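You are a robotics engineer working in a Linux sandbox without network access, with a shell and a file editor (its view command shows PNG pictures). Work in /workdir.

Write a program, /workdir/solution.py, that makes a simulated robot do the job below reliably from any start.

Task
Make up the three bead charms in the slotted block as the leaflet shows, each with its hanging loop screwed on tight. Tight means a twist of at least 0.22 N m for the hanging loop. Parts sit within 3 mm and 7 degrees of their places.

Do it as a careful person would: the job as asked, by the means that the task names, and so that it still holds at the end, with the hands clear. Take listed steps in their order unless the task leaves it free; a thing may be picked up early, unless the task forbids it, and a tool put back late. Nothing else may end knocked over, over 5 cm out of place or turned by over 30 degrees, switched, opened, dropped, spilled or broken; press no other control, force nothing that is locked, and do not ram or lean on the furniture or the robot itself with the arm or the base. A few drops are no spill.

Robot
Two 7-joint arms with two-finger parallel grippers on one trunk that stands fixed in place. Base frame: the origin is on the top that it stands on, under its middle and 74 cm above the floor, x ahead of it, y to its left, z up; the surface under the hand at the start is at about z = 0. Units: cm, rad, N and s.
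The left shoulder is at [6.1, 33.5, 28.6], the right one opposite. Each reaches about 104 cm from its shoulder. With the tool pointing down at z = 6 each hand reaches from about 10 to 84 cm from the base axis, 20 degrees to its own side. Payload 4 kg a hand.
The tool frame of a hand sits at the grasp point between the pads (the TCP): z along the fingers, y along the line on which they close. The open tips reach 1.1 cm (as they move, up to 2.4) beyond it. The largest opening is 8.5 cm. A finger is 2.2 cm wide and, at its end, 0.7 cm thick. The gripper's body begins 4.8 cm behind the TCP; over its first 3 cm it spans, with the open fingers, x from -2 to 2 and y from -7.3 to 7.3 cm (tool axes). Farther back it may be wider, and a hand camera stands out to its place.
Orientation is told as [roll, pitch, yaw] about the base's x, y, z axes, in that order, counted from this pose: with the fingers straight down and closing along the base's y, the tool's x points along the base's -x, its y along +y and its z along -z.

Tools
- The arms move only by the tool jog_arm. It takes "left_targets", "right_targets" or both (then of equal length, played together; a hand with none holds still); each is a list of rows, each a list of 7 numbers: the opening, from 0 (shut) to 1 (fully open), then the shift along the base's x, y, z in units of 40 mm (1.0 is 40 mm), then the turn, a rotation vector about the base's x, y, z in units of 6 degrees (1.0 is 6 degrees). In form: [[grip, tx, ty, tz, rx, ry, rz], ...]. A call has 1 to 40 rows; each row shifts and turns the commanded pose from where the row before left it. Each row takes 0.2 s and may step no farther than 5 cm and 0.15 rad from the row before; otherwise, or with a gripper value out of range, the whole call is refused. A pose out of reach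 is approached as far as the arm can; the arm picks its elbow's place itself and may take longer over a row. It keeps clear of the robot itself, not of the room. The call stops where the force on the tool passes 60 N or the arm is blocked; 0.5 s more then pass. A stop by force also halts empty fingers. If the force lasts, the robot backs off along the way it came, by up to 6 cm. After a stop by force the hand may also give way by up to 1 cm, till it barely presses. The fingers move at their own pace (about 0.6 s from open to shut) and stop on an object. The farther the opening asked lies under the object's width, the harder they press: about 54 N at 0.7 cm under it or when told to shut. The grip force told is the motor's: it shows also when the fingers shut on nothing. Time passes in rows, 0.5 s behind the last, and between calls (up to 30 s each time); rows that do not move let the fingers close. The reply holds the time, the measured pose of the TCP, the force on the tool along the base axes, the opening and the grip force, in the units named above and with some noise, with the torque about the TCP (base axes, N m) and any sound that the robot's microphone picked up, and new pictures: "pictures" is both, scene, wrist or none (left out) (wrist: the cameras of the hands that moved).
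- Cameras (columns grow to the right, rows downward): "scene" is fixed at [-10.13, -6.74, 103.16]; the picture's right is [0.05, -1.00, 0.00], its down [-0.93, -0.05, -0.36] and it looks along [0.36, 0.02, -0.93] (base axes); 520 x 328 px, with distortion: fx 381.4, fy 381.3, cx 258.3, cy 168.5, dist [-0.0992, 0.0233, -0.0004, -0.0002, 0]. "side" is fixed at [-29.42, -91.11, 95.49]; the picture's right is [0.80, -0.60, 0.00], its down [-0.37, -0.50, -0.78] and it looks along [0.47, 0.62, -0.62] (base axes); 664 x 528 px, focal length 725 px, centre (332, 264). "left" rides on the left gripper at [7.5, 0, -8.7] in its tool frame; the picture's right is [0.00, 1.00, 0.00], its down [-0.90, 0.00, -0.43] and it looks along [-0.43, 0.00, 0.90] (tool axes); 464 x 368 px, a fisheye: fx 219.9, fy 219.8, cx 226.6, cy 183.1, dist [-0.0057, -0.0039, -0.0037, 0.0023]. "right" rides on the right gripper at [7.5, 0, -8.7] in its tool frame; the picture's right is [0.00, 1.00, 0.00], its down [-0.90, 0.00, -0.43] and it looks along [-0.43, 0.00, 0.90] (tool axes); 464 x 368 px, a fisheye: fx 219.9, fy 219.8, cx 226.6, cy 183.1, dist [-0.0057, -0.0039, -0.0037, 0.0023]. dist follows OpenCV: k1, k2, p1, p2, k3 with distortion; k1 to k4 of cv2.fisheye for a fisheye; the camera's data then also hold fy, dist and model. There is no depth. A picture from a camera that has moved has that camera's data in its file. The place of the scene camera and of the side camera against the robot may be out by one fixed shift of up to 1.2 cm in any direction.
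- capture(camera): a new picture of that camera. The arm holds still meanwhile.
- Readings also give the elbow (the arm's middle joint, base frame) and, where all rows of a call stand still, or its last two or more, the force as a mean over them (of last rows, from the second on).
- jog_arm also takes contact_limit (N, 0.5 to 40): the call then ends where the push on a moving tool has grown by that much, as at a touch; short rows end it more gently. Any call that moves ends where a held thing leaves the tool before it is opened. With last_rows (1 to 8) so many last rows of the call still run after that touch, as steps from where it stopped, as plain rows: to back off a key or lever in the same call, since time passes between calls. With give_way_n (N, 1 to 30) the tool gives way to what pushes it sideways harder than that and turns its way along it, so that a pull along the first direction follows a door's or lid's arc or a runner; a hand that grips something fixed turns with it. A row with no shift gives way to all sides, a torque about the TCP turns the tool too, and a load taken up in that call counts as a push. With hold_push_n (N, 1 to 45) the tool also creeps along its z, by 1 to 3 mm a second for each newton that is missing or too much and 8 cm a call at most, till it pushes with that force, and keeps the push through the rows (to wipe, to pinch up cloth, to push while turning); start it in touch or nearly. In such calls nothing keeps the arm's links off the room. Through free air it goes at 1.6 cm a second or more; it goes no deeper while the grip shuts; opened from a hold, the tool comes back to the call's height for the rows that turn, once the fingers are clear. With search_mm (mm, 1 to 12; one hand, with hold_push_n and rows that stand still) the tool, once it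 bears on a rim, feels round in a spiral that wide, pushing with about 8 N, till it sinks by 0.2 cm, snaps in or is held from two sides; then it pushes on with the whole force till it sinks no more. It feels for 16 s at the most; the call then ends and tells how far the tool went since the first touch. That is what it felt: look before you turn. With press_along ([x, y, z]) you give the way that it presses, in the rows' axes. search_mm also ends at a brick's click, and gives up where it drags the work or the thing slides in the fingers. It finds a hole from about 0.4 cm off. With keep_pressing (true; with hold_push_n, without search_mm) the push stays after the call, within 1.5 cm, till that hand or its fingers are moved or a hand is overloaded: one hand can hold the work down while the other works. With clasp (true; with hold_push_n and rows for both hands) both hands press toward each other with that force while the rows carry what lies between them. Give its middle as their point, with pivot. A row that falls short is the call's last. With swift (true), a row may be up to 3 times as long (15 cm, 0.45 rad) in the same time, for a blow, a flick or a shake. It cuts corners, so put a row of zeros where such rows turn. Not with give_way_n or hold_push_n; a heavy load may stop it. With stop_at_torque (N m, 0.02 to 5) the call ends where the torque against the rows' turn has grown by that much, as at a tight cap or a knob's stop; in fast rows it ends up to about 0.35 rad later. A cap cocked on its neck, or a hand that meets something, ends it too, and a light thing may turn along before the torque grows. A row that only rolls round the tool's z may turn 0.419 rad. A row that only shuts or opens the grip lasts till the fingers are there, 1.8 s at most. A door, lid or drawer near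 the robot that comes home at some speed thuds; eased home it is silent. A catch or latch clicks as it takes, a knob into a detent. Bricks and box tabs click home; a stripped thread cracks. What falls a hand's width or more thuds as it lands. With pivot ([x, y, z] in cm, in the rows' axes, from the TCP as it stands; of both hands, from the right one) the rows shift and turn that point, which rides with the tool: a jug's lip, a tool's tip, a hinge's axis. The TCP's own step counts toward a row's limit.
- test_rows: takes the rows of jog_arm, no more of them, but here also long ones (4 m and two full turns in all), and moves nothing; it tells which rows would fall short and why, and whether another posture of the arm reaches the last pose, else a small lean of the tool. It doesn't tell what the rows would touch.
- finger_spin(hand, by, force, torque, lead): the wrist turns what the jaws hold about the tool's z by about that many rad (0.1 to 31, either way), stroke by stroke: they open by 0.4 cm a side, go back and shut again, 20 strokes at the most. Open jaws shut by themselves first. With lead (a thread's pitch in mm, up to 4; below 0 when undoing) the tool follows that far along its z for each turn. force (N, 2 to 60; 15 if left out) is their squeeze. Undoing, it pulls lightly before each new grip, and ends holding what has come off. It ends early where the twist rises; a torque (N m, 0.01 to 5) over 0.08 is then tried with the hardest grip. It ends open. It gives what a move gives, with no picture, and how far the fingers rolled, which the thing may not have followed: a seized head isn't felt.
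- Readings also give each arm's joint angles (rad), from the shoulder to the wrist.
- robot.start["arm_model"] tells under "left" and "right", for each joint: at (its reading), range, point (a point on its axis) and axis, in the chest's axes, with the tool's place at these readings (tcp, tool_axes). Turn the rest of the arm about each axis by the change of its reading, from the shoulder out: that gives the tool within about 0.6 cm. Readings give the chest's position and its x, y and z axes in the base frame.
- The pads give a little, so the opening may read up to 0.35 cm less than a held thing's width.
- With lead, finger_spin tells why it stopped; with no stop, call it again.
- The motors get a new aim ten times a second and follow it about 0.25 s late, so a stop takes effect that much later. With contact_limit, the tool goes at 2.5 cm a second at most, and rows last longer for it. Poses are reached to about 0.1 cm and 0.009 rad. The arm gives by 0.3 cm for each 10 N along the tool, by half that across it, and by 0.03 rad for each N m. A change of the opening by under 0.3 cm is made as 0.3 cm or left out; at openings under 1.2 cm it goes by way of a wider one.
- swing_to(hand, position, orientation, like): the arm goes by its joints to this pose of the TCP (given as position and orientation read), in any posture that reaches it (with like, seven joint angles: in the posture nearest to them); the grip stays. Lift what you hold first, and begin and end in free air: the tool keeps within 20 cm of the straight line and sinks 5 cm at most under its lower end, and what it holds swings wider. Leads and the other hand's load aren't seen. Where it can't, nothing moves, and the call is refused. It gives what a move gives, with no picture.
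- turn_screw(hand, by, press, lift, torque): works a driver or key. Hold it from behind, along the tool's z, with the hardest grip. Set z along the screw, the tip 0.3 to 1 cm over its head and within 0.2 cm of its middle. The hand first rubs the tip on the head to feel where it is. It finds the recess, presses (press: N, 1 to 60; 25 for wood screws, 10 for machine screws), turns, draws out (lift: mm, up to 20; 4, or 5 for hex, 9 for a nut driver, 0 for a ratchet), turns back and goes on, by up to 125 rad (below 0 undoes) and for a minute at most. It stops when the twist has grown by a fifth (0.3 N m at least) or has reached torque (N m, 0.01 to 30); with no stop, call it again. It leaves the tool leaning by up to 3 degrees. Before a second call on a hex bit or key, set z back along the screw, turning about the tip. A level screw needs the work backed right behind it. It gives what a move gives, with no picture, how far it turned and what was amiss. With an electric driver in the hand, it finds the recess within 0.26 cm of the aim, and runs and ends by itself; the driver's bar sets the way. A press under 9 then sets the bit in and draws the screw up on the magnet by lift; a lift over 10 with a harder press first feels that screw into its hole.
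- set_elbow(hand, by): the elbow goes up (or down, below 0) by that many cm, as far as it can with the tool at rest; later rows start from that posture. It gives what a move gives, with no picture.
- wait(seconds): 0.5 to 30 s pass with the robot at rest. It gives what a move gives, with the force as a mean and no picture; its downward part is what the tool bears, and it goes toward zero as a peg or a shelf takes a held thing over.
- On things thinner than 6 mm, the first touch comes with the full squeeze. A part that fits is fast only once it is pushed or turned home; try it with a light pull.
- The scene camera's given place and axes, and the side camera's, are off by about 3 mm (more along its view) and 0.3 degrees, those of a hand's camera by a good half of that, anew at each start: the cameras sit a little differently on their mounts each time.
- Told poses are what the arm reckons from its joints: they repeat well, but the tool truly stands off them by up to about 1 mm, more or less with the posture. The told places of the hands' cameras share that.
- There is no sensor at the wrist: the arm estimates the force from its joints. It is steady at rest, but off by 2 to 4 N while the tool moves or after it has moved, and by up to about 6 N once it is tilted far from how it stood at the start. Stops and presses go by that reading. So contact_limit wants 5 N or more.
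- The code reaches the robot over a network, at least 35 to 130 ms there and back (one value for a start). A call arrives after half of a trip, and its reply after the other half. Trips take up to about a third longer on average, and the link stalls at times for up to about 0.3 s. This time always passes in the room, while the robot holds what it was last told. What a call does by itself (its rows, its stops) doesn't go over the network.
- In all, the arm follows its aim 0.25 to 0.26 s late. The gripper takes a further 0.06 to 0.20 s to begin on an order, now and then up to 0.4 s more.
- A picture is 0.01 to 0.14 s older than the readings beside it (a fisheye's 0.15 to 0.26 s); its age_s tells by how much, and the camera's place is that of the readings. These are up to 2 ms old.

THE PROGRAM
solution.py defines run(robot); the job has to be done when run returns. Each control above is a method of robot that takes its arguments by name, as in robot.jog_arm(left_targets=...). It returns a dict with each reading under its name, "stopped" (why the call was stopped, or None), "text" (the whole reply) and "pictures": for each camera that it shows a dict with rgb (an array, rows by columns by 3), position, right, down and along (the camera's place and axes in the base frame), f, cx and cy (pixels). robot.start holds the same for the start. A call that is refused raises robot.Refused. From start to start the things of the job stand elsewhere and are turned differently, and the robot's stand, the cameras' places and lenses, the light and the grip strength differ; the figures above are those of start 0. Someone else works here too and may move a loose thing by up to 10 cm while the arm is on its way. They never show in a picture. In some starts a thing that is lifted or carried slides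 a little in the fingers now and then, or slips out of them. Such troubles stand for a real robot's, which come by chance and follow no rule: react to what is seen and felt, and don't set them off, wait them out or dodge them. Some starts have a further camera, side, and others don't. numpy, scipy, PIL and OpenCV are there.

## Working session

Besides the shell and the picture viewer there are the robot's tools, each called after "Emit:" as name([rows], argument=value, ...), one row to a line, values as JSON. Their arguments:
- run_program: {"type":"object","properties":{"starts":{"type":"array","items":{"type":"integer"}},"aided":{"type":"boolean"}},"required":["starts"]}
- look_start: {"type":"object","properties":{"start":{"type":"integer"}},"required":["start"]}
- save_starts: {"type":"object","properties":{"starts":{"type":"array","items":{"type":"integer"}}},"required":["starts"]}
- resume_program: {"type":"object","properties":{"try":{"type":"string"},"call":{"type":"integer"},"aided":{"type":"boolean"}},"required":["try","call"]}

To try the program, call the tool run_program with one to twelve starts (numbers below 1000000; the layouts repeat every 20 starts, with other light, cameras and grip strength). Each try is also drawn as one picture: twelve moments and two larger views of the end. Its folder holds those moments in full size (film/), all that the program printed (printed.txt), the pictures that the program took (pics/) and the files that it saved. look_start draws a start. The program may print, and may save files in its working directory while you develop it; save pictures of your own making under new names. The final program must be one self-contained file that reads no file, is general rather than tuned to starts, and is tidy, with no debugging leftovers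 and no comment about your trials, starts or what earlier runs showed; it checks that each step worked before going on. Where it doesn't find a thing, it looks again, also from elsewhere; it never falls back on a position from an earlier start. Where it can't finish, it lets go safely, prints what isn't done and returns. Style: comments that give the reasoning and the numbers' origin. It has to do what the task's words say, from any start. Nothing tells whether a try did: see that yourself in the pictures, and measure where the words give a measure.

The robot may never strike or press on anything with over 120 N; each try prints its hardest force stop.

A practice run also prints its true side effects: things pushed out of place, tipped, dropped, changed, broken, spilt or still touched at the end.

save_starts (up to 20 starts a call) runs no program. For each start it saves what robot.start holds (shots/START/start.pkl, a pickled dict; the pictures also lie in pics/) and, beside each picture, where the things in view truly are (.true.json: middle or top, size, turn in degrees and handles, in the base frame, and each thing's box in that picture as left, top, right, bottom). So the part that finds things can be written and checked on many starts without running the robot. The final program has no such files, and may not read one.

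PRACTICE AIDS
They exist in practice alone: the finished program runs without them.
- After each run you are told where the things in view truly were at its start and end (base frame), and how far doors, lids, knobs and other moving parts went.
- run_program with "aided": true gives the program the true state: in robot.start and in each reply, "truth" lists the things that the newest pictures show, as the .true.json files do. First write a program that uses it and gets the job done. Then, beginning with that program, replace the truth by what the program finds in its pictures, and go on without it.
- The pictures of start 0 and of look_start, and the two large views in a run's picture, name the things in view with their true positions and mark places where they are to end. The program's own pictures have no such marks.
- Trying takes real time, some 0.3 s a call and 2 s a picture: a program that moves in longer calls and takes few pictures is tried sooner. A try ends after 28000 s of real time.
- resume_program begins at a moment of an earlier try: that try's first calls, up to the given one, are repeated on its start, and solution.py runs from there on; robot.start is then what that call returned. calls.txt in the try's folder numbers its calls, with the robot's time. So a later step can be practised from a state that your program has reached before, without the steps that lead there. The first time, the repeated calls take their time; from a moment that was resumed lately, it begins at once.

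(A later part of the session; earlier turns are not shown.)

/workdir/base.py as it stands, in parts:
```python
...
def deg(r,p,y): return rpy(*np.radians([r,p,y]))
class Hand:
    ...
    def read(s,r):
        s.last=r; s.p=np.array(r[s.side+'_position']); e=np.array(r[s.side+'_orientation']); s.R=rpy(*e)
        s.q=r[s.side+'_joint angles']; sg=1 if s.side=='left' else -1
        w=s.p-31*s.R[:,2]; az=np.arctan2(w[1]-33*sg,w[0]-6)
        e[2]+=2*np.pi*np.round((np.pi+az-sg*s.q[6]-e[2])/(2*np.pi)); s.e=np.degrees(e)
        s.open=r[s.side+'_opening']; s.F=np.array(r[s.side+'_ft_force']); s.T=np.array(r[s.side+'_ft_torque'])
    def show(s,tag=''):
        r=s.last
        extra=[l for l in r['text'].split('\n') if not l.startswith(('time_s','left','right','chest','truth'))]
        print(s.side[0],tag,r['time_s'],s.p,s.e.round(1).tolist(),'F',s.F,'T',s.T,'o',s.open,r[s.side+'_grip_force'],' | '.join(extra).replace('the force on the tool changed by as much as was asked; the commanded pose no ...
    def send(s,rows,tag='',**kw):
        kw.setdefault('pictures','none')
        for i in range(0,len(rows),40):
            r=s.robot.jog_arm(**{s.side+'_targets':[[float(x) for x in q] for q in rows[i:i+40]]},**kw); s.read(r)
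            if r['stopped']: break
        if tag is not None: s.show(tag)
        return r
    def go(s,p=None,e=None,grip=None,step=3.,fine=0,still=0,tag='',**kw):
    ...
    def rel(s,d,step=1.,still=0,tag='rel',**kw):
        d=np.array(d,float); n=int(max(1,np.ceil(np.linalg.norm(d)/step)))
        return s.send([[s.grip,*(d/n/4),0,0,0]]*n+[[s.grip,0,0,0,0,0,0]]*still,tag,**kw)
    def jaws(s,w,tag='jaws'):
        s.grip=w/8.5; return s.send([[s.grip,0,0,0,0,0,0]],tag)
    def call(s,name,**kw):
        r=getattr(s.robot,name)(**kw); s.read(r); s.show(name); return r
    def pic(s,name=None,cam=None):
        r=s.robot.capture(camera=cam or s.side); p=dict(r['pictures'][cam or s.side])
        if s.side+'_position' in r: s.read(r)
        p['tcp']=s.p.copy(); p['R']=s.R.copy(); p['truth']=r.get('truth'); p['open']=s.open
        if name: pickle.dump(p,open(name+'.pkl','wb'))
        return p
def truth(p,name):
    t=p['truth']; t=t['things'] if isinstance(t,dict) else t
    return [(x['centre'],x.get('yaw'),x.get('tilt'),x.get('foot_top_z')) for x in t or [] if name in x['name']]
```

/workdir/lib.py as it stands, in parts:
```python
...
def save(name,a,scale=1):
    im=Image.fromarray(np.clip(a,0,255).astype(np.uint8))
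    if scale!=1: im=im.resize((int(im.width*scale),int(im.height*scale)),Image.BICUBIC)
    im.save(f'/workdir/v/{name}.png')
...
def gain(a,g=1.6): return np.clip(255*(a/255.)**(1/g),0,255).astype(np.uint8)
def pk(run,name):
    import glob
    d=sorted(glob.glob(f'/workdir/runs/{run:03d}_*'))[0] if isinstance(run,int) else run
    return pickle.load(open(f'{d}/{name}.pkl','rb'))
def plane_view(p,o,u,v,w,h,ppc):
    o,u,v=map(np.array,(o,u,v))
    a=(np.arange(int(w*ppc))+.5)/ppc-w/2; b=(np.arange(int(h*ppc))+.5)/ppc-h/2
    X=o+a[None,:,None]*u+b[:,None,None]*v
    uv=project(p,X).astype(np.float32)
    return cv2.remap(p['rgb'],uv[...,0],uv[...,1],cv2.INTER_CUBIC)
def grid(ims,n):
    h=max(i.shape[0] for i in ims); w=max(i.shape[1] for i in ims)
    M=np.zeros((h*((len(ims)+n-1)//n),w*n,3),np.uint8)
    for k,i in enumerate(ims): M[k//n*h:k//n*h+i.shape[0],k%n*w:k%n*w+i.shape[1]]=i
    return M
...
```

View /workdir/v/a.png

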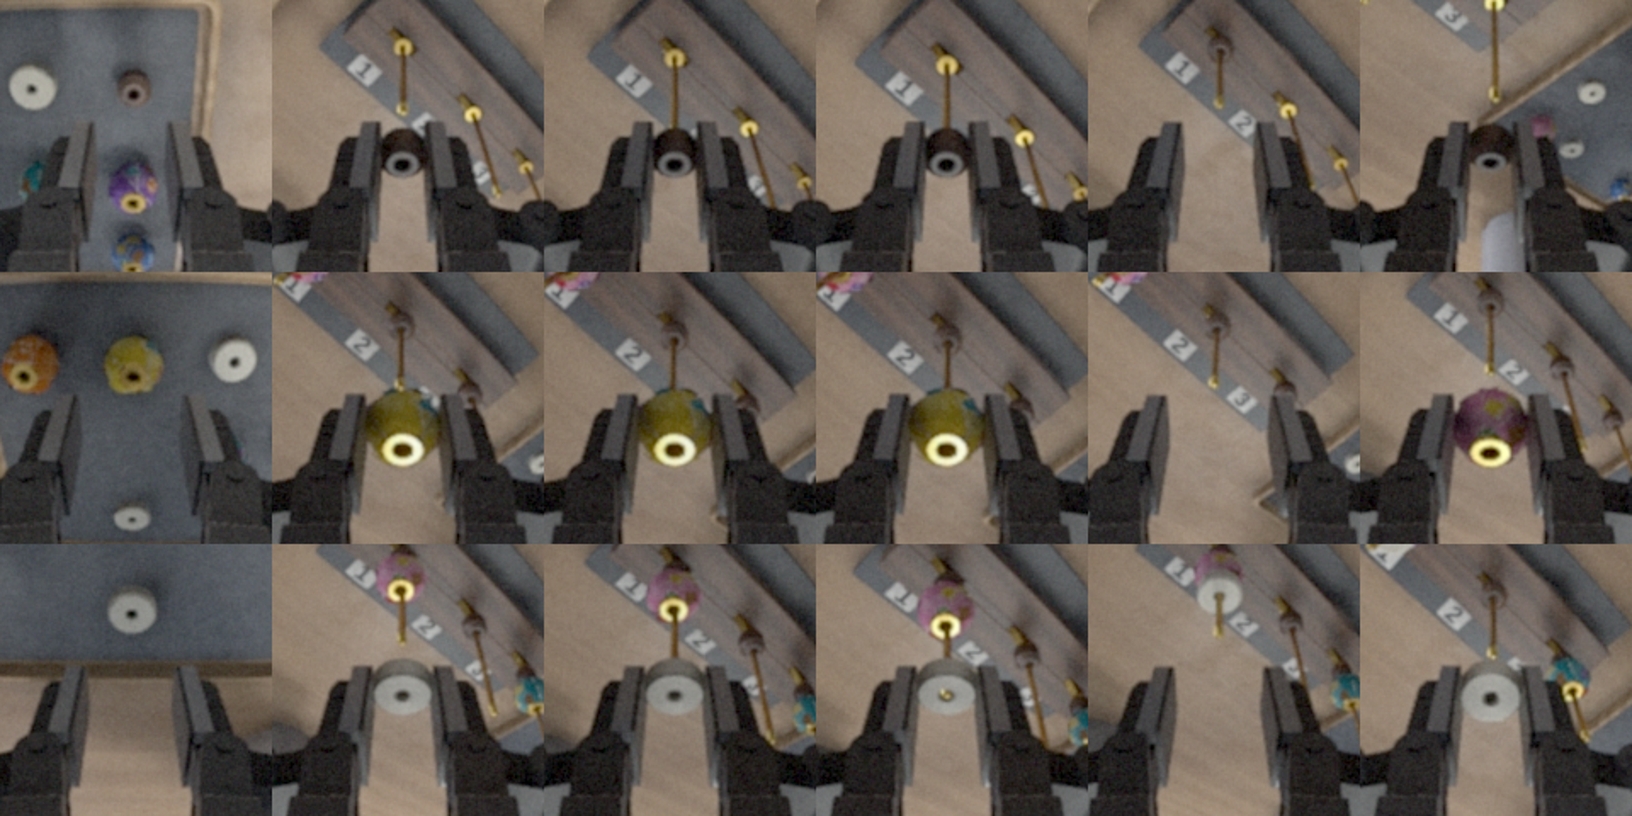

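```bash
cd /workdir; cat > e5.py <<'EOF'
def run(robot):
    L,R=Hand(robot,'left'),Hand(robot,'right')
    jobs=[('conf',(21.2,-32.2),2.5,2.7,7.55,(0,0)),('conf',(32.2,-17.8),2.5,2.7,-5.5,(0,0))]
    for k,(name,c,h,w,ys,off) in enumerate(jobs):
        rad=np.hypot(c[0]-6,c[1]+33); t=np.degrees(np.arcsin(max(0,(25.5-rad)/33)))
        e=[0,-t,180]; z=deg(*e)[:,2]; g=np.array([*c,.5+h/2])
        low=max(.7,g[2]-.8); d=2.42-(g[2]-low-1.1*np.sin(np.radians(t)))/np.cos(np.radians(t))
        R.go(g-d*z+[0,0,5],e,grip=(w+.8)/8.5,tag=None)
        R.go(g-d*z,e,step=1.5,fine=2,tag=None)
        gt=R.R.T@(g-R.p); gt[1]=0; Rp=R.R.copy()
        R.jaws(0,None); R.rel([0,0,14],step=3,tag=None); 
        e=[0,-t,225]; s=np.array([27.7+off[0],ys+off[1],11.8+h/2]); T=s-deg(*e)@gt
        R.go(T+[0,0,2],e,tag=None)
        R.go(T+[0,0,.3],e,fine=2,tag=None)
        R.rel([0,0,-4],step=.1,contact_limit=6,tag='down')
        R.jaws(w+.8,tag=None); R.rel([0,0,18-R.p[2]],step=2,tag=None); p=R.pic(f'done{k}'); print([x for x in truth(p,name)+truth(p,'bar') if abs(x[0][1]-ys)<1 and x[0][2]>3])
        R.go([30,-22,18],[0,0,200],tag=None)
    L.go([42,40,27],[0,0,120],tag=None)
    R.go([27,10,22],[0,0,250],tag=None)
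    R.go([23.4,26,14],[0,0,250],tag=None,grip=1)
    R.go([23.4,26,6],[0,0,250]); p=R.pic('lp0'); print(truth(p,'loop'))
    R.go([23.4,26,6],[0,0,180]); R.pic('lp1')
    R.go([23.4,26,6],[0,-35,180]); R.pic('lp2')
    R.go([23.4,26,6],[0,-35,270]); R.pic('lp3')
    R.go([23.4,26,10],[0,0,250])
EOF
cat base.py e5.py > solution.py
```

```text
(no output)
```

Emit:
resume_program(try="005_start0", call=183, aided=true)

```text
start 0: the program ran to its end; ended at 328 s after 42 calls; force stops 0; side effects: none; picture: runs/006_start0/film.png
truly, at the start (base frame, cm): charm bar middle [32.0, 32.3, 2.2], turned -89.0 degrees; dark wooden bead middle [26.7, -22.6, 1.2], turned 160.0 degrees; confetti bead middle [21.2, -17.8, 1.8], turned -180.0 degrees; spacer disc middle [32.2, -27.4, 1.0], turned -160.0 degrees; confetti bead middle [21.2, -32.2, 1.8], turned -140.0 degrees; charm bar middle [32.0, 26.4, 2.2], turned -89.0 degrees; dark wooden bead middle [21.2, -27.4, 1.2], turned -150.0 degrees; confetti bead middle [32.2, -22.6, 1.8], turned -130.0 degrees; spacer disc middle [26.7, -17.8, 1.0], turned -110.0 degrees; confetti bead middle [26.7, -32.2, 1.8], turned -90.0 degrees; charm bar middle [32.1, 20.6, 2.2], turned -89.0 degrees; dark wooden bead middle [32.2, -32.2, 1.2], turned -100.0 degrees; confetti bead middle [26.7, -27.4, 1.8], turned -80.0 degrees; spacer disc middle [21.2, -22.6, 1.0], turned -60.0 degrees; confetti bead middle [32.2, -17.8, 1.8], turned -40.0 degrees; hanging loop middle [23.3, 32.1, 1.9], turned -64.0 degrees
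truly, at the end (base frame, cm): charm bar middle [27.7, 7.6, 6.3], turned -90.0 degrees; dark wooden bead middle [27.8, 1.0, 4.5], turned -153.0 degrees; confetti bead middle [27.7, 7.6, 6.4], turned -135.0 degrees; spacer disc middle [32.2, -27.4, 1.0], turned -160.0 degrees; confetti bead middle [27.7, 7.5, 8.9], turned -99.0 degrees; charm bar middle [27.7, 1.0, 6.3], turned -90.0 degrees; dark wooden bead middle [27.7, -5.5, 4.5], turned -59.0 degrees; confetti bead middle [36.5, 2.4, 1.3], turned -102.0 degrees; spacer disc middle [26.7, -17.8, 1.0], turned -110.0 degrees; confetti bead middle [26.7, -32.2, 1.8], turned -90.0 degrees; charm bar middle [27.7, -5.5, 6.3], turned -90.0 degrees; dark wooden bead middle [27.8, 7.5, 4.5], turned -56.0 degrees; confetti bead middle [27.8, -5.5, 6.4], turned 19.0 degrees; spacer disc middle [21.2, -22.6, 1.0], turned -60.0 degrees; confetti bead middle [27.7, -5.5, 8.9], turned 6.0 degrees; hanging loop middle [23.3, 32.1, 1.9], turned -64.0 degrees
r down 283.9 [28.16  7.97 15.17] [-0.3, -17.9, 224.9] F [-0.5 -1.3 -0.5] T [0.13 0.   0.15] o 2.69 52.9 
[([27.7, 7.6, 6.4], -135.0, 0, [5.2, 7.7]), ([27.7, 7.5, 8.9], -99.0, 0, [7.7, 10.2]), ([27.7, 7.6, 6.3], -90.0, 0, [0.8, 11.8])]
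r down 308.7 [27.69 -5.54 11.  ] [-0.1, 0.0, 225.0] F [-0.2 -1.4 -0.6] T [0.16 0.05 0.18] o 2.69 54.1 
[([27.8, -5.5, 6.4], 19.0, 0, [5.2, 7.7]), ([27.7, -5.5, 8.9], 6.0, 0, [7.7, 10.2]), ([27.7, -5.5, 6.3], -90.0, 0, [0.8, 11.8])]
r  err[0.05 0.03 0.02] 321.5 [23.45 26.03  6.02] [0.1, 0.3, 250.1] F [ 0.9 -1.3 -0.4] T [0.19 0.11 0.16] o 8.5 0.0 
[([23.3, 32.1, 1.9], -64.0, 0, [0.5, 3.3])]
r  err[-0.05 -0.02  0.09] 324.0 [23.35 25.98  6.09] [-0.3, -0.3, 179.6] F [0.8 0.2 0.1] T [0.1  0.23 0.38] o 8.5 0.0 
r  err[ 0.08 -0.03 -0.02] 325.8 [23.48 25.97  5.98] [-0.3, -35.1, 180.1] F [ 1.5 -0.5  1.1] T [0.11 0.16 0.04] o 8.5 0.1 
r  err[-0.12  0.01 -0.01] 327.0 [23.28 26.01  5.99] [-0.1, -34.9, 197.9] F [-0.2 -0.2  0.4] T [ 0.28  0.07 -0.05] o 8.5 0.1 
r  err[-0.07  0.01 -4.01] 327.9 [23.33 26.01  5.99] [-0.1, -34.8, 197.8] F [-0.8  0.4  0. ] T [0.16 0.19 0.12] o 8.5 0.1
```

```bash
cd /workdir; tail -3 runs/005_start0/calls.txt; tail -12 runs/006_start0/calls.txt; python3 -c "
from lib import *
ims=[]
for n in ['lp0','lp2']:
    p=pk(6,n)
    for c in [(23.3,32.1),(23.35,26.25),(23.4,20.4)]:
        o=np.array([*c,1.9]); v=o-p['position']; v[2]=0; v/=np.linalg.norm(v); u=np.array([v[1],-v[0],0])
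        a=gain(plane_view(p,o,u,[0,0,-1],3.4,4.4,75),1.4)
        for z in np.arange(0,4.1,.5): r=int((1.9+2.2-z)*75); cv2.line(a,(0,r),(10,r),(255,0,0),1); cv2.putText(a,str(z),(12,r+4),0,.4,(255,255,255),1)
        for y in (-1,-.5,0,.5,1): c_=int((1.7+y)*75); cv2.line(a,(c_,0),(c_,12),(255,0,0),1)
        ims.append(a)
save('a',grid(ims,6))
"
```

```text
244 328.8 s jog_arm
245 328.9 s capture
246 330.6 s jog_arm
214 315.4 s jog_arm
215 318.2 s jog_arm
216 320.3 s jog_arm
217 321.5 s jog_arm
218 321.6 s capture
219 324.0 s jog_arm
220 324.1 s capture
221 325.8 s jog_arm
222 325.8 s capture
223 327.0 s jog_arm
224 327.1 s capture
225 327.9 s jog_arm
```

View /workdir/v/a.png

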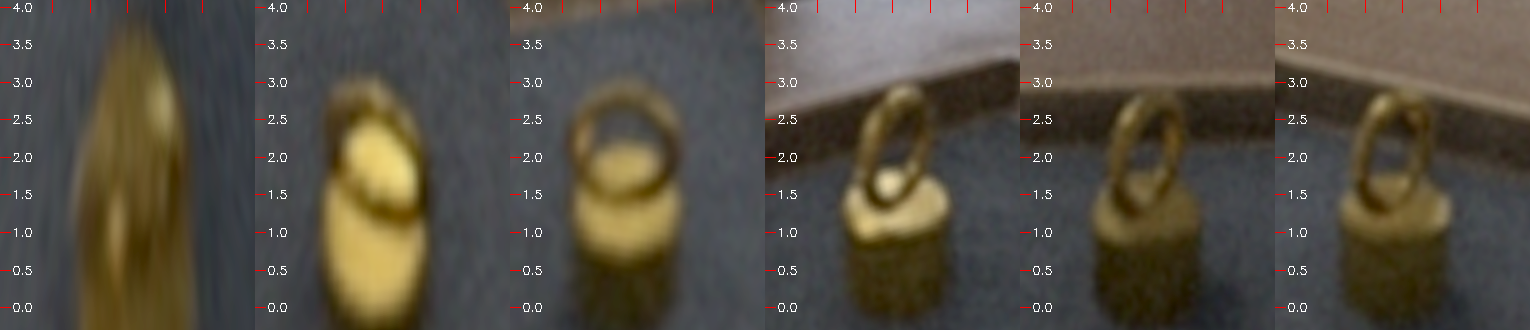

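```bash
cd /workdir; sed -i "s/if not l.startswith(('time_s','left','right','chest','truth'))/if not l.startswith(('time_s','left_','right_','chest','truth','left joints','right joints'))/" base.py
python3 - <<'EOF'
s=open('e5.py').read()
s=s[:s.index("    R.go([23.4,26,14]")]
s+='''    c=np.array([23.3,32.1,.5]); e=[0,0,296-90]
    R.go(c+[0,0,8],e,grip=2.6/8.5,tag=None)
    R.go(c+[0,0,.2+2.42],e,fine=2,step=1.5); R.jaws(0); p=R.pic('lheld0'); h=R.p[2]-.5
    R.rel([0,0,16],step=3,tag=None)
    e=[0,0,225]
    R.go([27.7,7.55,11.8+h+2],e,tag=None); p=R.pic('lheld1')
    R.go([27.7,7.55,11.8+h+.3],e,fine=2); p=R.pic('lheld2'); print(truth(p,'loop'),h)
    R.rel([0,0,-1.2],step=.1,contact_limit=6,tag='down'); p=R.pic('lheld3'); print(truth(p,'loop'))
'''
open('e5.py','w').write(s)
EOF
cat base.py e5.py > solution.py
```

```text
(no output)
```

Emit:
resume_program(try="005_start0", call=246, aided=true)

```text
start 0: the program ran to its end; ended at 401 s after 47 calls; force stops 0; side effects: charm loop is still touched; picture: runs/007_start0/film.png
truly, at the start (base frame, cm): charm bar middle [32.0, 32.3, 2.2], turned -89.0 degrees; dark wooden bead middle [26.7, -22.6, 1.2], turned 160.0 degrees; confetti bead middle [21.2, -17.8, 1.8], turned -180.0 degrees; spacer disc middle [32.2, -27.4, 1.0], turned -160.0 degrees; confetti bead middle [21.2, -32.2, 1.8], turned -140.0 degrees; charm bar middle [32.0, 26.4, 2.2], turned -89.0 degrees; dark wooden bead middle [21.2, -27.4, 1.2], turned -150.0 degrees; confetti bead middle [32.2, -22.6, 1.8], turned -130.0 degrees; spacer disc middle [26.7, -17.8, 1.0], turned -110.0 degrees; confetti bead middle [26.7, -32.2, 1.8], turned -90.0 degrees; charm bar middle [32.1, 20.6, 2.2], turned -89.0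 degrees; dark wooden bead middle [32.2, -32.2, 1.2], turned -100.0 degrees; confetti bead middle [26.7, -27.4, 1.8], turned -80.0 degrees; spacer disc middle [21.2, -22.6, 1.0], turned -60.0 degrees; confetti bead middle [32.2, -17.8, 1.8], turned -40.0 degrees; hanging loop middle [23.3, 32.1, 1.9], turned -64.0 degrees
truly, at the end (base frame, cm): charm bar middle [27.7, 7.5, 6.3], turned -90.0 degrees; dark wooden bead middle [27.8, 1.0, 4.5], turned -153.0 degrees; confetti bead middle [27.7, 7.5, 6.4], turned -138.0 degrees; spacer disc middle [27.7, -5.5, 8.1], turned -109.0 degrees; confetti bead middle [24.0, -26.8, 1.8], turned -140.0 degrees; charm bar middle [27.7, 1.0, 6.3], turned -90.0 degrees; dark wooden bead middle [27.7, -5.5, 4.5], turned -97.0 degrees; confetti bead middle [36.5, 2.4, 1.3], turned -102.0 degrees; spacer disc middle [27.8, 1.0, 5.7], turned -66.0 degrees; confetti bead middle [26.7, -32.2, 1.8], turned -90.0 degrees; charm bar middle [27.7, -5.5, 6.3], turned -90.0 degrees; dark wooden bead middle [27.8, 7.5, 4.5], turned -59.0 degrees; confetti bead middle [27.7, -5.4, 6.4], turned -31.0 degrees; spacer disc middle [27.7, 7.5, 8.1], turned -22.0 degrees; confetti bead middle [27.7, -5.4, 9.8], turned 5.0 degrees; hanging loop middle [27.7, 7.6, 13.0], turned -45.0 degrees
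r down 351.2 [28.1   7.85 15.49] [0.1, -18.1, 224.8] F [-0.6  0.8 -0.8] T [-0.09  0.14  0.14] o 0.0 40.6 
[([27.7, 7.6, 6.4], -135.0, 0, [5.2, 7.7]), ([27.7, 7.6, 6.3], -90.0, 0, [0.8, 11.8])]
r down 375.4 [27.7  -5.42 11.4 ] [0.1, 0.2, 225.1] F [-0.2 -1.6  0.4] T [0.2  0.08 0.34] o 2.69 53.6 stopped in row 39 (right hand): CONTACT
[([27.7, -5.4, 6.4], -31.0, 0, [5.2, 7.7]), ([27.7, -5.4, 9.8], 5.0, 0, [8.6, 11.1]), ([27.7, -5.5, 6.3], -90.0, 0, [0.8, 11.8])]
r  err[-0.06 -0.01  0.04] 390.4 [23.24 32.09  3.16] [-0.1, 0.2, 206.0] F [ 0.8 -1.2  0.1] T [0.37 0.24 0.14] o 2.65 0.1 
r jaws 391.8 [23.25 32.09  3.17] [-0.1, 0.2, 206.0] F [ 0.8 -1.2  0. ] T [0.37 0.24 0.14] o 1.52 53.5 
r  err[-0.05 -0.05 -0.03] 398.7 [27.65  7.5  14.74] [0.4, 0.0, 224.9] F [ 1.2  0.6 -1. ] T [0.26 0.28 0.06] o 1.52 53.7 
[([27.7, 7.5, 13.4], -45.0, 2, [12.0, 14.8])] 2.67
r down 401.2 [27.67  7.6  14.28] [0.1, 0.0, 224.9] F [ 0.3 -0.6 -0.7] T [0.19 0.23 0.35] o 1.52 53.7 stopped in row 9 (right hand): CONTACT
[([27.7, 7.6, 13.0], -45.0, 1, [11.6, 14.4])]
```

```bash
cd /workdir; tail -1 runs/007_start0/calls.txt; cat > e6.py <<'EOF'
def run(robot):
    L,R=Hand(robot,'left'),Hand(robot,'right')
    for k in range(5):
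        r=R.call('finger_spin',hand='right',by=6.3,force=15,torque=0.06,lead=0.7)
        if k==0: print(r['text'])
        p=R.pic(f'sp{k}'); print(truth(p,'loop'),R.q)
EOF
cat base.py e6.py > solution.py
```

```text
293 401.2 s capture
```

Emit:
resume_program(try="007_start0", call=293, aided=true)

```text
start 0: the program ran to its end; ended at 550 s after 10 calls; force stops 0; side effects: none; picture: runs/008_start0/film.png
truly, at the start (base frame, cm): charm bar middle [32.0, 32.3, 2.2], turned -89.0 degrees; dark wooden bead middle [26.7, -22.6, 1.2], turned 160.0 degrees; confetti bead middle [21.2, -17.8, 1.8], turned -180.0 degrees; spacer disc middle [32.2, -27.4, 1.0], turned -160.0 degrees; confetti bead middle [21.2, -32.2, 1.8], turned -140.0 degrees; charm bar middle [32.0, 26.4, 2.2], turned -89.0 degrees; dark wooden bead middle [21.2, -27.4, 1.2], turned -150.0 degrees; confetti bead middle [32.2, -22.6, 1.8], turned -130.0 degrees; spacer disc middle [26.7, -17.8, 1.0], turned -110.0 degrees; confetti bead middle [26.7, -32.2, 1.8], turned -90.0 degrees; charm bar middle [32.1, 20.6, 2.2], turned -89.0 degrees; dark wooden bead middle [32.2, -32.2, 1.2], turned -100.0 degrees; confetti bead middle [26.7, -27.4, 1.8], turned -80.0 degrees; spacer disc middle [21.2, -22.6, 1.0], turned -60.0 degrees; confetti bead middle [32.2, -17.8, 1.8], turned -40.0 degrees; hanging loop middle [23.3, 32.1, 1.9], turned -64.0 degrees
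truly, at the end (base frame, cm): charm bar middle [27.6, 7.5, 6.3], turned -91.0 degrees; dark wooden bead middle [27.8, 1.0, 4.5], turned -153.0 degrees; confetti bead middle [27.5, 7.5, 6.4], turned -137.0 degrees; spacer disc middle [27.7, -5.5, 8.1], turned -109.0 degrees; confetti bead middle [24.0, -26.8, 1.8], turned -140.0 degrees; charm bar middle [27.7, 1.0, 6.3], turned -90.0 degrees; dark wooden bead middle [27.7, -5.6, 4.5], turned -97.0 degrees; confetti bead middle [36.5, 2.4, 1.3], turned -102.0 degrees; spacer disc middle [27.8, 1.0, 5.7], turned -66.0 degrees; confetti bead middle [26.7, -32.2, 1.8], turned -90.0 degrees; charm bar middle [27.7, -5.5, 6.3], turned -90.0 degrees; dark wooden bead middle [27.7, 7.4, 4.5], turned -58.0 degrees; confetti bead middle [27.7, -5.4, 6.4], turned -31.0 degrees; spacer disc middle [27.5, 7.5, 8.1], turned -15.0 degrees; confetti bead middle [27.7, -5.4, 9.8], turned 5.0 degrees; hanging loop middle [27.4, 7.4, 12.6], turned -39.0 degrees
r finger_spin 424.6 [27.62  7.62 14.24] [-0.2, -0.3, 45.0] F [ 0. -1. -1.] T [0.26 0.12 0.1 ] o 2.26 0.0 fingers rolled: 6.283 | strokes: 3
time_s: 424.6
left_position: [41.88, 39.99, 26.96]
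left_orientation: [-0.003, 0.002, 2.094]
left_ft_force: [2.3, 0.3, -0.5]
left_mean force: [2.33, 0.26, -0.5]
left_ft_torque: [0.08, 0.35, 0.11]
left_opening: 1.99
left_grip_force: 0.0
left_joint angles: [0.087, 0.176, 0.337, 1.798, -0.063, 1.175, 1.314]
left_elbow: [13.59, 32.91, 70.0]
right_position: [27.62, 7.62, 14.24]
right_orientation: [-0.003, -0.005, 0.785]
right_ft_force: [0.0, -1.0, -1.0]
right_mean force: [0.27, -0.78, -1.19]
right_ft_torque: [0.26, 0.12, 0.1]
right_opening: 2.26
right_grip_force: 0.0
right_joint angles: [1.51, 0.59, 0.649, 1.731, -0.419, 0.958, -3.053]
right_elbow: [8.1, -9.41, 63.3]
chest position: [0.0, 0.01, 28.57]
chest axes: [[1.0, 0.0, 0.0], [0.0, 1.0, 0.0], [0.0, 0.0, 1.0]]
fingers rolled: 6.283
strokes: 3
[([27.5, 7.4, 12.9], -44.0, 1, [11.5, 14.3])] [1.51, 0.59, 0.649, 1.731, -0.419, 0.958, -3.053]
r finger_spin 456.0 [27.59  7.58 14.21] [-0.1, -0.1, 45.0] F [-0.5 -1.1 -2.5] T [0.2  0.05 0.03] o 2.26 0.0 fingers rolled: 6.283 | strokes: 3
[([27.5, 7.5, 12.8], -43.0, 2, [11.4, 14.2])] [1.494, 0.586, 0.627, 1.73, -0.407, 0.956, -3.065]
r finger_spin 487.6 [27.61  7.6  14.09] [-0.1, -0.4, 44.9] F [-0.2  0.4 -1.3] T [-0.21  0.06  0.21] o 2.26 0.0 fingers rolled: 6.283 | strokes: 3
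[([27.4, 7.4, 12.8], -42.0, 2, [11.4, 14.2])] [1.501, 0.588, 0.637, 1.737, -0.415, 0.949, -3.06]
r finger_spin 519.0 [27.59  7.59 14.12] [-0.1, -0.4, 44.6] F [ 0.1 -0.5 -1. ] T [0.17 0.01 0.16] o 2.26 0.0 fingers rolled: 6.283 | strokes: 3
[([27.4, 7.5, 12.7], -41.0, 2, [11.3, 14.1])] [1.513, 0.59, 0.653, 1.737, -0.424, 0.953, -3.056]
r finger_spin 549.9 [27.63  7.58 14.09] [-0.2, -0.4, 44.4] F [ 0.4 -0.1 -0.7] T [-0.09  0.17  0.04] o 2.26 0.0 fingers rolled: 6.283 | strokes: 3
[([27.4, 7.4, 12.6], -39.0, 2, [11.2, 14.0])] [1.499, 0.588, 0.634, 1.735, -0.41, 0.949, -3.072]
```

```bash
cd /workdir; tail -1 runs/008_start0/calls.txt; cat > e6.py <<'EOF'
def run(robot):
    L,R=Hand(robot,'left'),Hand(robot,'right')
    for k in range(3):
        r=R.call('finger_spin',hand='right',by=15,force=15,torque=0.26,lead=0.7)
        print({k:v for k,v in r.items() if not k.startswith(('left','right_','chest','text','truth'))})
        p=R.pic(f'sp{k}'); print(truth(p,'loop'),truth(p,'bar'),R.q)
EOF
cat base.py e6.py > solution.py
```

```text
303 550.0 s capture
```

Emit:
resume_program(try="008_start0", call=303, aided=true)

```text
start 0: the program ran to its end; ended at 723 s after 6 calls; force stops 0; side effects: none; picture: runs/009_start0/film.png
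truly, at the start (base frame, cm): charm bar middle [32.0, 32.3, 2.2], turned -89.0 degrees; dark wooden bead middle [26.7, -22.6, 1.2], turned 160.0 degrees; confetti bead middle [21.2, -17.8, 1.8], turned -180.0 degrees; spacer disc middle [32.2, -27.4, 1.0], turned -160.0 degrees; confetti bead middle [21.2, -32.2, 1.8], turned -140.0 degrees; charm bar middle [32.0, 26.4, 2.2], turned -89.0 degrees; dark wooden bead middle [21.2, -27.4, 1.2], turned -150.0 degrees; confetti bead middle [32.2, -22.6, 1.8], turned -130.0 degrees; spacer disc middle [26.7, -17.8, 1.0], turned -110.0 degrees; confetti bead middle [26.7, -32.2, 1.8], turned -90.0 degrees; charm bar middle [32.1, 20.6, 2.2], turned -89.0 degrees; dark wooden bead middle [32.2, -32.2, 1.2], turned -100.0 degrees; confetti bead middle [26.7, -27.4, 1.8], turned -80.0 degrees; spacer disc middle [21.2, -22.6, 1.0], turned -60.0 degrees; confetti bead middle [32.2, -17.8, 1.8], turned -40.0 degrees; hanging loop middle [23.3, 32.1, 1.9], turned -64.0 degrees
truly, at the end (base frame, cm): charm bar middle [27.8, 7.5, 6.3], turned -93.0 degrees; dark wooden bead middle [27.8, 1.0, 4.5], turned -153.0 degrees; confetti bead middle [27.7, 7.6, 6.4], turned -138.0 degrees; spacer disc middle [27.7, -5.5, 8.1], turned -110.0 degrees; confetti bead middle [24.0, -26.8, 1.8], turned -140.0 degrees; charm bar middle [27.7, 1.0, 6.3], turned -90.0 degrees; dark wooden bead middle [27.7, -5.5, 4.5], turned -97.0 degrees; confetti bead middle [36.5, 2.4, 1.3], turned -102.0 degrees; spacer disc middle [27.8, 1.0, 5.7], turned -66.0 degrees; confetti bead middle [26.7, -32.2, 1.8], turned -90.0 degrees; charm bar middle [27.7, -5.5, 6.3], turned -90.0 degrees; dark wooden bead middle [27.8, 7.5, 4.5], turned -59.0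 degrees; confetti bead middle [27.7, -5.4, 6.4], turned -31.0 degrees; spacer disc middle [27.7, 7.6, 8.1], turned -16.0 degrees; confetti bead middle [27.7, -5.4, 9.8], turned 5.0 degrees; hanging loop middle [27.8, 7.5, 12.6], turned -48.0 degrees
r finger_spin 612.6 [27.64  7.47 14.01] [-0.6, -0.1, 124.7] F [-0.4  0.5 -1.8] T [-0.07 -0.04 -0.07] o 2.26 0.0 fingers rolled: 7.819 | strokes: 6
{'stopped': None, 'time_s': 612.6, 'fingers rolled': 7.819, 'strokes': 6, 'pictures': {}}
[([27.8, 7.4, 12.6], -48.0, 0, [11.2, 13.9])] [([27.7, 7.5, 6.3], -93.0, 0, [0.8, 11.8]), ([27.7, 1.0, 6.3], -90.0, 0, [0.8, 11.8]), ([27.7, -5.5, 6.3], -90.0, 0, [0.8, 11.8])] [1.243, 0.532, 0.241, 1.735, -0.154, 0.883, -1.902]
r finger_spin 674.4 [27.89  8.04 14.01] [0.4, -0.8, 42.3] F [ 0.7  0.3 -1.7] T [-0.09  0.13  0.15] o 2.18 0.1 fingers rolled: 7.679 | strokes: 7
{'stopped': None, 'time_s': 674.4, 'fingers rolled': 7.679, 'strokes': 7, 'pictures': {}}
[([27.7, 7.5, 12.6], -48.0, 0, [11.2, 13.9])] [([27.7, 7.5, 6.3], -93.0, 0, [0.8, 11.8]), ([27.7, 1.0, 6.3], -90.0, 0, [0.8, 11.8]), ([27.7, -5.5, 6.3], -90.0, 0, [0.8, 11.8])] [1.534, 0.609, 0.7, 1.73, -0.471, 0.96, -3.054]
r finger_spin 722.7 [27.76  7.86 13.91] [0.0, 0.2, 133.7] F [ 0.4  0.1 -3. ] T [-0.1   0.11  0.2 ] o 2.26 0.0 fingers rolled: 3.264 | strokes: 5 | stopped: the twist at the wrist rose to the torque asked for
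{'stopped': 'the twist at the wrist rose to the torque asked for', 'time_s': 722.7, 'fingers rolled': 3.264, 'strokes': 5, 'pictures': {}}
[([27.8, 7.5, 12.6], -48.0, 0, [11.2, 13.9])] [([27.8, 7.5, 6.3], -93.0, 0, [0.8, 11.8]), ([27.7, 1.0, 6.3], -90.0, 0, [0.8, 11.8]), ([27.7, -5.5, 6.3], -90.0, 0, [0.8, 11.8])] [1.244, 0.55, 0.244, 1.709, -0.159, 0.906, -1.744]
```

```bash
cd /workdir; tail -12 runs/008_start0/calls.txt | tr '\n' ';'; cat > e7.py <<'EOF'
def run(robot):
    L,R=Hand(robot,'left'),Hand(robot,'right')
    def roll(a,n,**kw):
        r=R.send([[R.grip,0,0,0,0,0,-a/6/n]]*n,None,**kw); print(round(R.e[2],1),'Tz',R.T[2],'F',R.F,'q7',R.q[6],'o',R.open,R.p,(r['stopped'] or '')[:60]); return r
    R.grip=2.3/8.5
    R.rel([0,0,1.1]); R.go([27.65,7.55,15.3],[0,0,319],fine=2)
    R.jaws(0); p=R.pic('ring0'); print(truth(p,'loop'))
    for k in range(3): roll(20,2)
    roll(120,12,stop_at_torque=.1); p=R.pic(); print(truth(p,'loop'))
    R.jaws(2.3); R.go([27.65,7.55,15.27],[0,0,319],fine=2); R.jaws(0)
    roll(120,12,stop_at_torque=.1)
    t0=R.T[2]
    for k in range(30):
        roll(4,1)
        if k%3==2: p=R.pic(); print(truth(p,'loop'),truth(p,'bar')[0])
        if abs(R.T[2]-t0)>.45: break
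    R.call('wait',seconds=1); p=R.pic('ring1'); print(truth(p,'loop'),truth(p,'bar')[0])
    R.jaws(2.3);  p=R.pic('ring2'); print(truth(p,'loop'),truth(p,'bar')[0])
EOF
cat base.py e7.py > solution.py
```

```text
292 401.4 s jog_arm;293 401.5 s capture;294 424.6 s finger_spin;295 424.7 s capture;296 456.0 s finger_spin;297 456.0 s capture;298 487.6 s finger_spin;299 487.6 s capture;300 519.0 s finger_spin;301 519.1 s capture;302 549.9 s finger_spin;303 550.0 s capture;
```

Emit:
resume_program(try="008_start0", call=301, aided=true)

```text
start 0: the program ran to its end; ended at 570 s after 61 calls; force stops 0; side effects: none; picture: runs/010_start0/film.png
truly, at the start (base frame, cm): charm bar middle [32.0, 32.3, 2.2], turned -89.0 degrees; dark wooden bead middle [26.7, -22.6, 1.2], turned 160.0 degrees; confetti bead middle [21.2, -17.8, 1.8], turned -180.0 degrees; spacer disc middle [32.2, -27.4, 1.0], turned -160.0 degrees; confetti bead middle [21.2, -32.2, 1.8], turned -140.0 degrees; charm bar middle [32.0, 26.4, 2.2], turned -89.0 degrees; dark wooden bead middle [21.2, -27.4, 1.2], turned -150.0 degrees; confetti bead middle [32.2, -22.6, 1.8], turned -130.0 degrees; spacer disc middle [26.7, -17.8, 1.0], turned -110.0 degrees; confetti bead middle [26.7, -32.2, 1.8], turned -90.0 degrees; charm bar middle [32.1, 20.6, 2.2], turned -89.0 degrees; dark wooden bead middle [32.2, -32.2, 1.2], turned -100.0 degrees; confetti bead middle [26.7, -27.4, 1.8], turned -80.0 degrees; spacer disc middle [21.2, -22.6, 1.0], turned -60.0 degrees; confetti bead middle [32.2, -17.8, 1.8], turned -40.0 degrees; hanging loop middle [23.3, 32.1, 1.9], turned -64.0 degrees
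truly, at the end (base frame, cm): charm bar middle [27.7, 7.5, 6.3], turned -93.0 degrees; dark wooden bead middle [27.8, 1.0, 4.5], turned -153.0 degrees; confetti bead middle [27.7, 7.6, 6.4], turned -136.0 degrees; spacer disc middle [27.7, -5.5, 8.1], turned -109.0 degrees; confetti bead middle [24.0, -26.8, 1.8], turned -140.0 degrees; charm bar middle [27.7, 1.0, 6.3], turned -90.0 degrees; dark wooden bead middle [27.7, -5.6, 4.5], turned -97.0 degrees; confetti bead middle [36.5, 2.4, 1.3], turned -102.0 degrees; spacer disc middle [27.8, 1.0, 5.7], turned -66.0 degrees; confetti bead middle [26.7, -32.2, 1.8], turned -90.0 degrees; charm bar middle [27.7, -5.5, 6.3], turned -90.0 degrees; dark wooden bead middle [27.8, 7.5, 4.5], turned -57.0 degrees; confetti bead middle [27.7, -5.4, 6.4], turned -31.0 degrees; spacer disc middle [27.7, 7.5, 8.1], turned -14.0 degrees; confetti bead middle [27.7, -5.4, 9.8], turned 5.0 degrees; hanging loop middle [27.7, 7.5, 12.7], turned 168.0 degrees
 11.8])
247.9 Tz 0.22 F [ 0.4 -1.8 -1. ] q7 -0.01 o 0.39 [27.74  7.53 15.28] 
243.9 Tz 0.34 F [ 0.2 -0.5 -1.4] q7 -0.07 o 0.39 [27.74  7.53 15.28] 
240.0 Tz 0.0 F [-0.4 -0.7 -1.1] q7 -0.124 o 0.39 [27.78  7.54 15.27] 
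[([27.7, 7.5, 12.7], -120.0, 0, [11.3, 14.1])] ([27.7, 7.5, 6.3], -93.0, 0, [0.8, 11.8])
236.1 Tz 0.12 F [ 1.6 -0.3 -1.9] q7 -0.185 o 0.39 [27.75  7.54 15.27] 
232.1 Tz 0.08 F [ 0.9 -1.  -2.2] q7 -0.251 o 0.39 [27.68  7.55 15.31] 
228.2 Tz 0.13 F [-0.2 -0.1 -1.8] q7 -0.305 o 0.39 [27.74  7.55 15.29] 
[([27.7, 7.5, 12.7], -132.0, 0, [11.3, 14.1])] ([27.7, 7.5, 6.3], -93.0, 0, [0.8, 11.8])
224.0 Tz 0.1 F [ 0.7 -1.2 -1.8] q7 -0.368 o 0.39 [27.75  7.55 15.29] 
220.1 Tz 0.11 F [-0.3 -0.5 -1. ] q7 -0.428 o 0.39 [27.74  7.55 15.29] 
216.2 Tz 0.31 F [ 0.5 -0.8 -3. ] q7 -0.487 o 0.39 [27.76  7.54 15.29] 
[([27.7, 7.5, 12.7], -144.0, 0, [11.3, 14.1])] ([27.8, 7.5, 6.3], -93.0, 0, [0.8, 11.8])
212.1 Tz 0.25 F [ 2.  -1.3 -1.5] q7 -0.552 o 0.39 [27.72  7.55 15.29] 
208.0 Tz 0.13 F [ 0.8 -0.5 -0.5] q7 -0.613 o 0.39 [27.71  7.55 15.29] 
204.0 Tz 0.06 F [ 1.1  0.1 -1.9] q7 -0.668 o 0.39 [27.76  7.56 15.29] 
[([27.7, 7.5, 12.7], -156.0, 0, [11.3, 14.1])] ([27.7, 7.5, 6.3], -93.0, 0, [0.8, 11.8])
200.2 Tz 0.08 F [ 1.3 -0.7 -1.5] q7 -0.73 o 0.39 [27.72  7.55 15.29] 
196.0 Tz 0.07 F [ 0.3 -1.8 -1.3] q7 -0.794 o 0.39 [27.73  7.55 15.29] 
192.1 Tz 0.11 F [ 2.1 -0.6 -1.6] q7 -0.852 o 0.39 [27.72  7.54 15.29] 
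[([27.7, 7.5, 12.7], -168.0, 0, [11.3, 14.1])] ([27.7, 7.5, 6.3], -93.0, 0, [0.8, 11.8])
187.9 Tz 0.2 F [ 1.6 -0.3 -1.3] q7 -0.915 o 0.39 [27.73  7.53 15.28] 
184.0 Tz 0.04 F [-1.1 -0.4 -2.2] q7 -0.976 o 0.39 [27.72  7.53 15.28] 
180.2 Tz 0.07 F [ 0.  -0.3 -1.3] q7 -1.03 o 0.39 [27.75  7.53 15.28] 
[([27.7, 7.5, 12.7], -180.0, 0, [11.3, 14.1])] ([27.8, 7.5, 6.3], -93.0, 0, [0.8, 11.8])
176.0 Tz 0.05 F [ 0.6 -0.1 -2.1] q7 -1.1 o 0.39 [27.69  7.52 15.28] 
172.4 Tz 0.23 F [ 1.8 -1.6 -0.6] q7 -1.155 o 0.39 [27.68  7.58 15.27] 
168.2 Tz -0.04 F [ 0.2 -1.6 -1.6] q7 -1.213 o 0.39 [27.73  7.56 15.27] 
[([27.7, 7.6, 12.7], 168.0, 0, [11.3, 14.1])] ([27.7, 7.5, 6.3], -93.0, 0, [0.8, 11.8])
r wait 568.5 [27.73  7.57 15.27] [-0.3, 0.5, 168.0] F [ 0.5 -1.1 -1.3] T [ 0.27 -0.04 -0.08] o 0.39 49.9 
[([27.7, 7.6, 12.7], 168.0, 0, [11.3, 14.1])] ([27.8, 7.5, 6.3], -93.0, 0, [0.8, 11.8])
r jaws 569.7 [27.73  7.57 15.27] [-0.3, 0.5, 168.0] F [ 0.5 -1.  -1.3] T [ 0.29 -0.05 -0.09] o 2.26 0.1 
[([27.7, 7.5, 12.7], 168.0, 0, [11.3, 14.0])] ([27.7, 7.5, 6.3], -93.0, 0, [0.8, 11.8])
```

```bash
cd /workdir; head -22 runs/010_start0/printed.txt | cut -c1-190; tail -1 runs/010_start0/calls.txt
```

```text
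r rel 520.1 [27.58  7.61 15.25] [-0.1, -0.4, 44.6] F [ 1.4 -0.9 -2.5] T [ 0.29  0.18 -0.11] o 2.26 0.0 
r  err[ 0.01  0.05 -0.09] 529.3 [27.66  7.6  15.21] [0.1, 0.0, 318.9] F [ 0.8 -0.6 -1.8] T [ 0.25 -0.06  0.26] o 2.26 0.0 
r jaws 530.5 [27.66  7.59 15.31] [0.1, 0.0, 318.9] F [ 0.7 -0.9 -1.2] T [ 0.1  -0.1   0.01] o 0.39 50.3 
[([27.6, 7.7, 12.7], -41.0, 2, [11.3, 14.1])]
299.0 Tz 0.3 F [ 0.6  0.6 -2.8] q7 0.749 o 0.39 [27.66  7.6  15.31] 
279.1 Tz 0.18 F [ 0.8 -1.1 -1.9] q7 0.461 o 0.39 [27.66  7.57 15.31] 
258.7 Tz 0.06 F [ 1.3  1.  -0.7] q7 0.159 o 0.39 [27.68  7.58 15.3 ] 
255.5 Tz 0.11 F [ 1.9 -1.8 -1.7] q7 0.106 o 0.39 [27.67  7.59 15.3 ] stopped in row 2 (right hand): the torque grew by the amount
[([27.7, 7.7, 12.7], -105.0, 1, [11.3, 14.1])]
r jaws 535.6 [27.68  7.59 15.29] [-0.1, 0.2, 255.4] F [ 1.7 -1.8 -1.8] T [0.38 0.22 0.13] o 2.26 0.0 
r  err[0.   0.05 0.  ] 539.3 [27.65  7.6  15.27] [0.1, 0.0, 318.6] F [ 0.8 -1.3 -1.7] T [0.18 0.19 0.2 ] o 2.26 0.1 
r jaws 540.5 [27.67  7.6  15.28] [-0.2, 0.3, 318.6] F [ 0.6 -0.3 -1.7] T [0.13 0.11 0.11] o 0.39 50.2 
287.9 Tz 0.1 F [ 0.4 -1.2 -1.9] q7 0.586 o 0.39 [27.68  7.53 15.29] stopped in row 4 (right hand): the torque grew by the amount
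284.2 Tz 0.15 F [ 1.7 -0.5 -1.6] q7 0.532 o 0.39 [27.7   7.54 15.29] 
280.1 Tz -0.02 F [ 1.3 -0.6 -1.3] q7 0.471 o 0.39 [27.7   7.55 15.29] 
276.0 Tz 0.15 F [ 2.2 -0.1 -1.7] q7 0.41 o 0.39 [27.73  7.54 15.29] 
[([27.7, 7.5, 12.7], -84.0, 1, [11.3, 14.1])] ([27.7, 7.5, 6.3], -93.0, 0, [0.8, 11.8])
272.0 Tz 0.08 F [ 1.6 -0.3 -1.8] q7 0.351 o 0.39 [27.72  7.55 15.29] 
268.2 Tz 0.1 F [ 0.1 -0.8 -1.9] q7 0.293 o 0.39 [27.72  7.54 15.29] 
264.2 Tz -0.04 F [ 0.   0.4 -0.6] q7 0.236 o 0.39 [27.73  7.54 15.28] 
[([27.7, 7.5, 12.7], -96.0, 0, [11.3, 14.1])] ([27.7, 7.5, 6.3], -93.0, 0, [0.8, 11.8])
260.2 Tz 0.07 F [ 0.5 -0.6 -1.7] q7 0.175 o 0.39 [27.72  7.54 15.28] 
362 569.8 s capture
```

```bash
cd /workdir; cat > e8.py <<'EOF'
def run(robot):
    L,R=Hand(robot,'left'),Hand(robot,'right')
    def roll(a,n,**kw):
        r=R.send([[R.grip,0,0,0,0,0,-a/6/n]]*n,None,**kw); p=R.pic(); t=truth(p,'loop')[0]
        x=[l for l in r['text'].split('\n') if not l.startswith(('time_s','left','right','chest','truth'))]
        print(round(R.e[2],1),'Tz',R.T[2],'o',R.open,t[1],t[3],truth(p,'bar')[0][:2],x); return r
    R.grip=2.3/8.5
    R.go([27.7,7.55,15.25],[0,0,348],fine=2,tag=None); R.jaws(0,None)
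    roll(180,18); R.jaws(2.3,None); R.go([27.7,7.55,15.22],[0,0,348],fine=2,tag=None); R.jaws(0,None)
    for k in range(40):
        roll(4,1)
        if abs(R.T[2])>1.3: break
    R.jaws(2.3);  p=R.pic('ring2'); print(truth(p,'loop'),truth(p,'bar')[0])
EOF
cat base.py e8.py > solution.py
```

```text
(no output)
```

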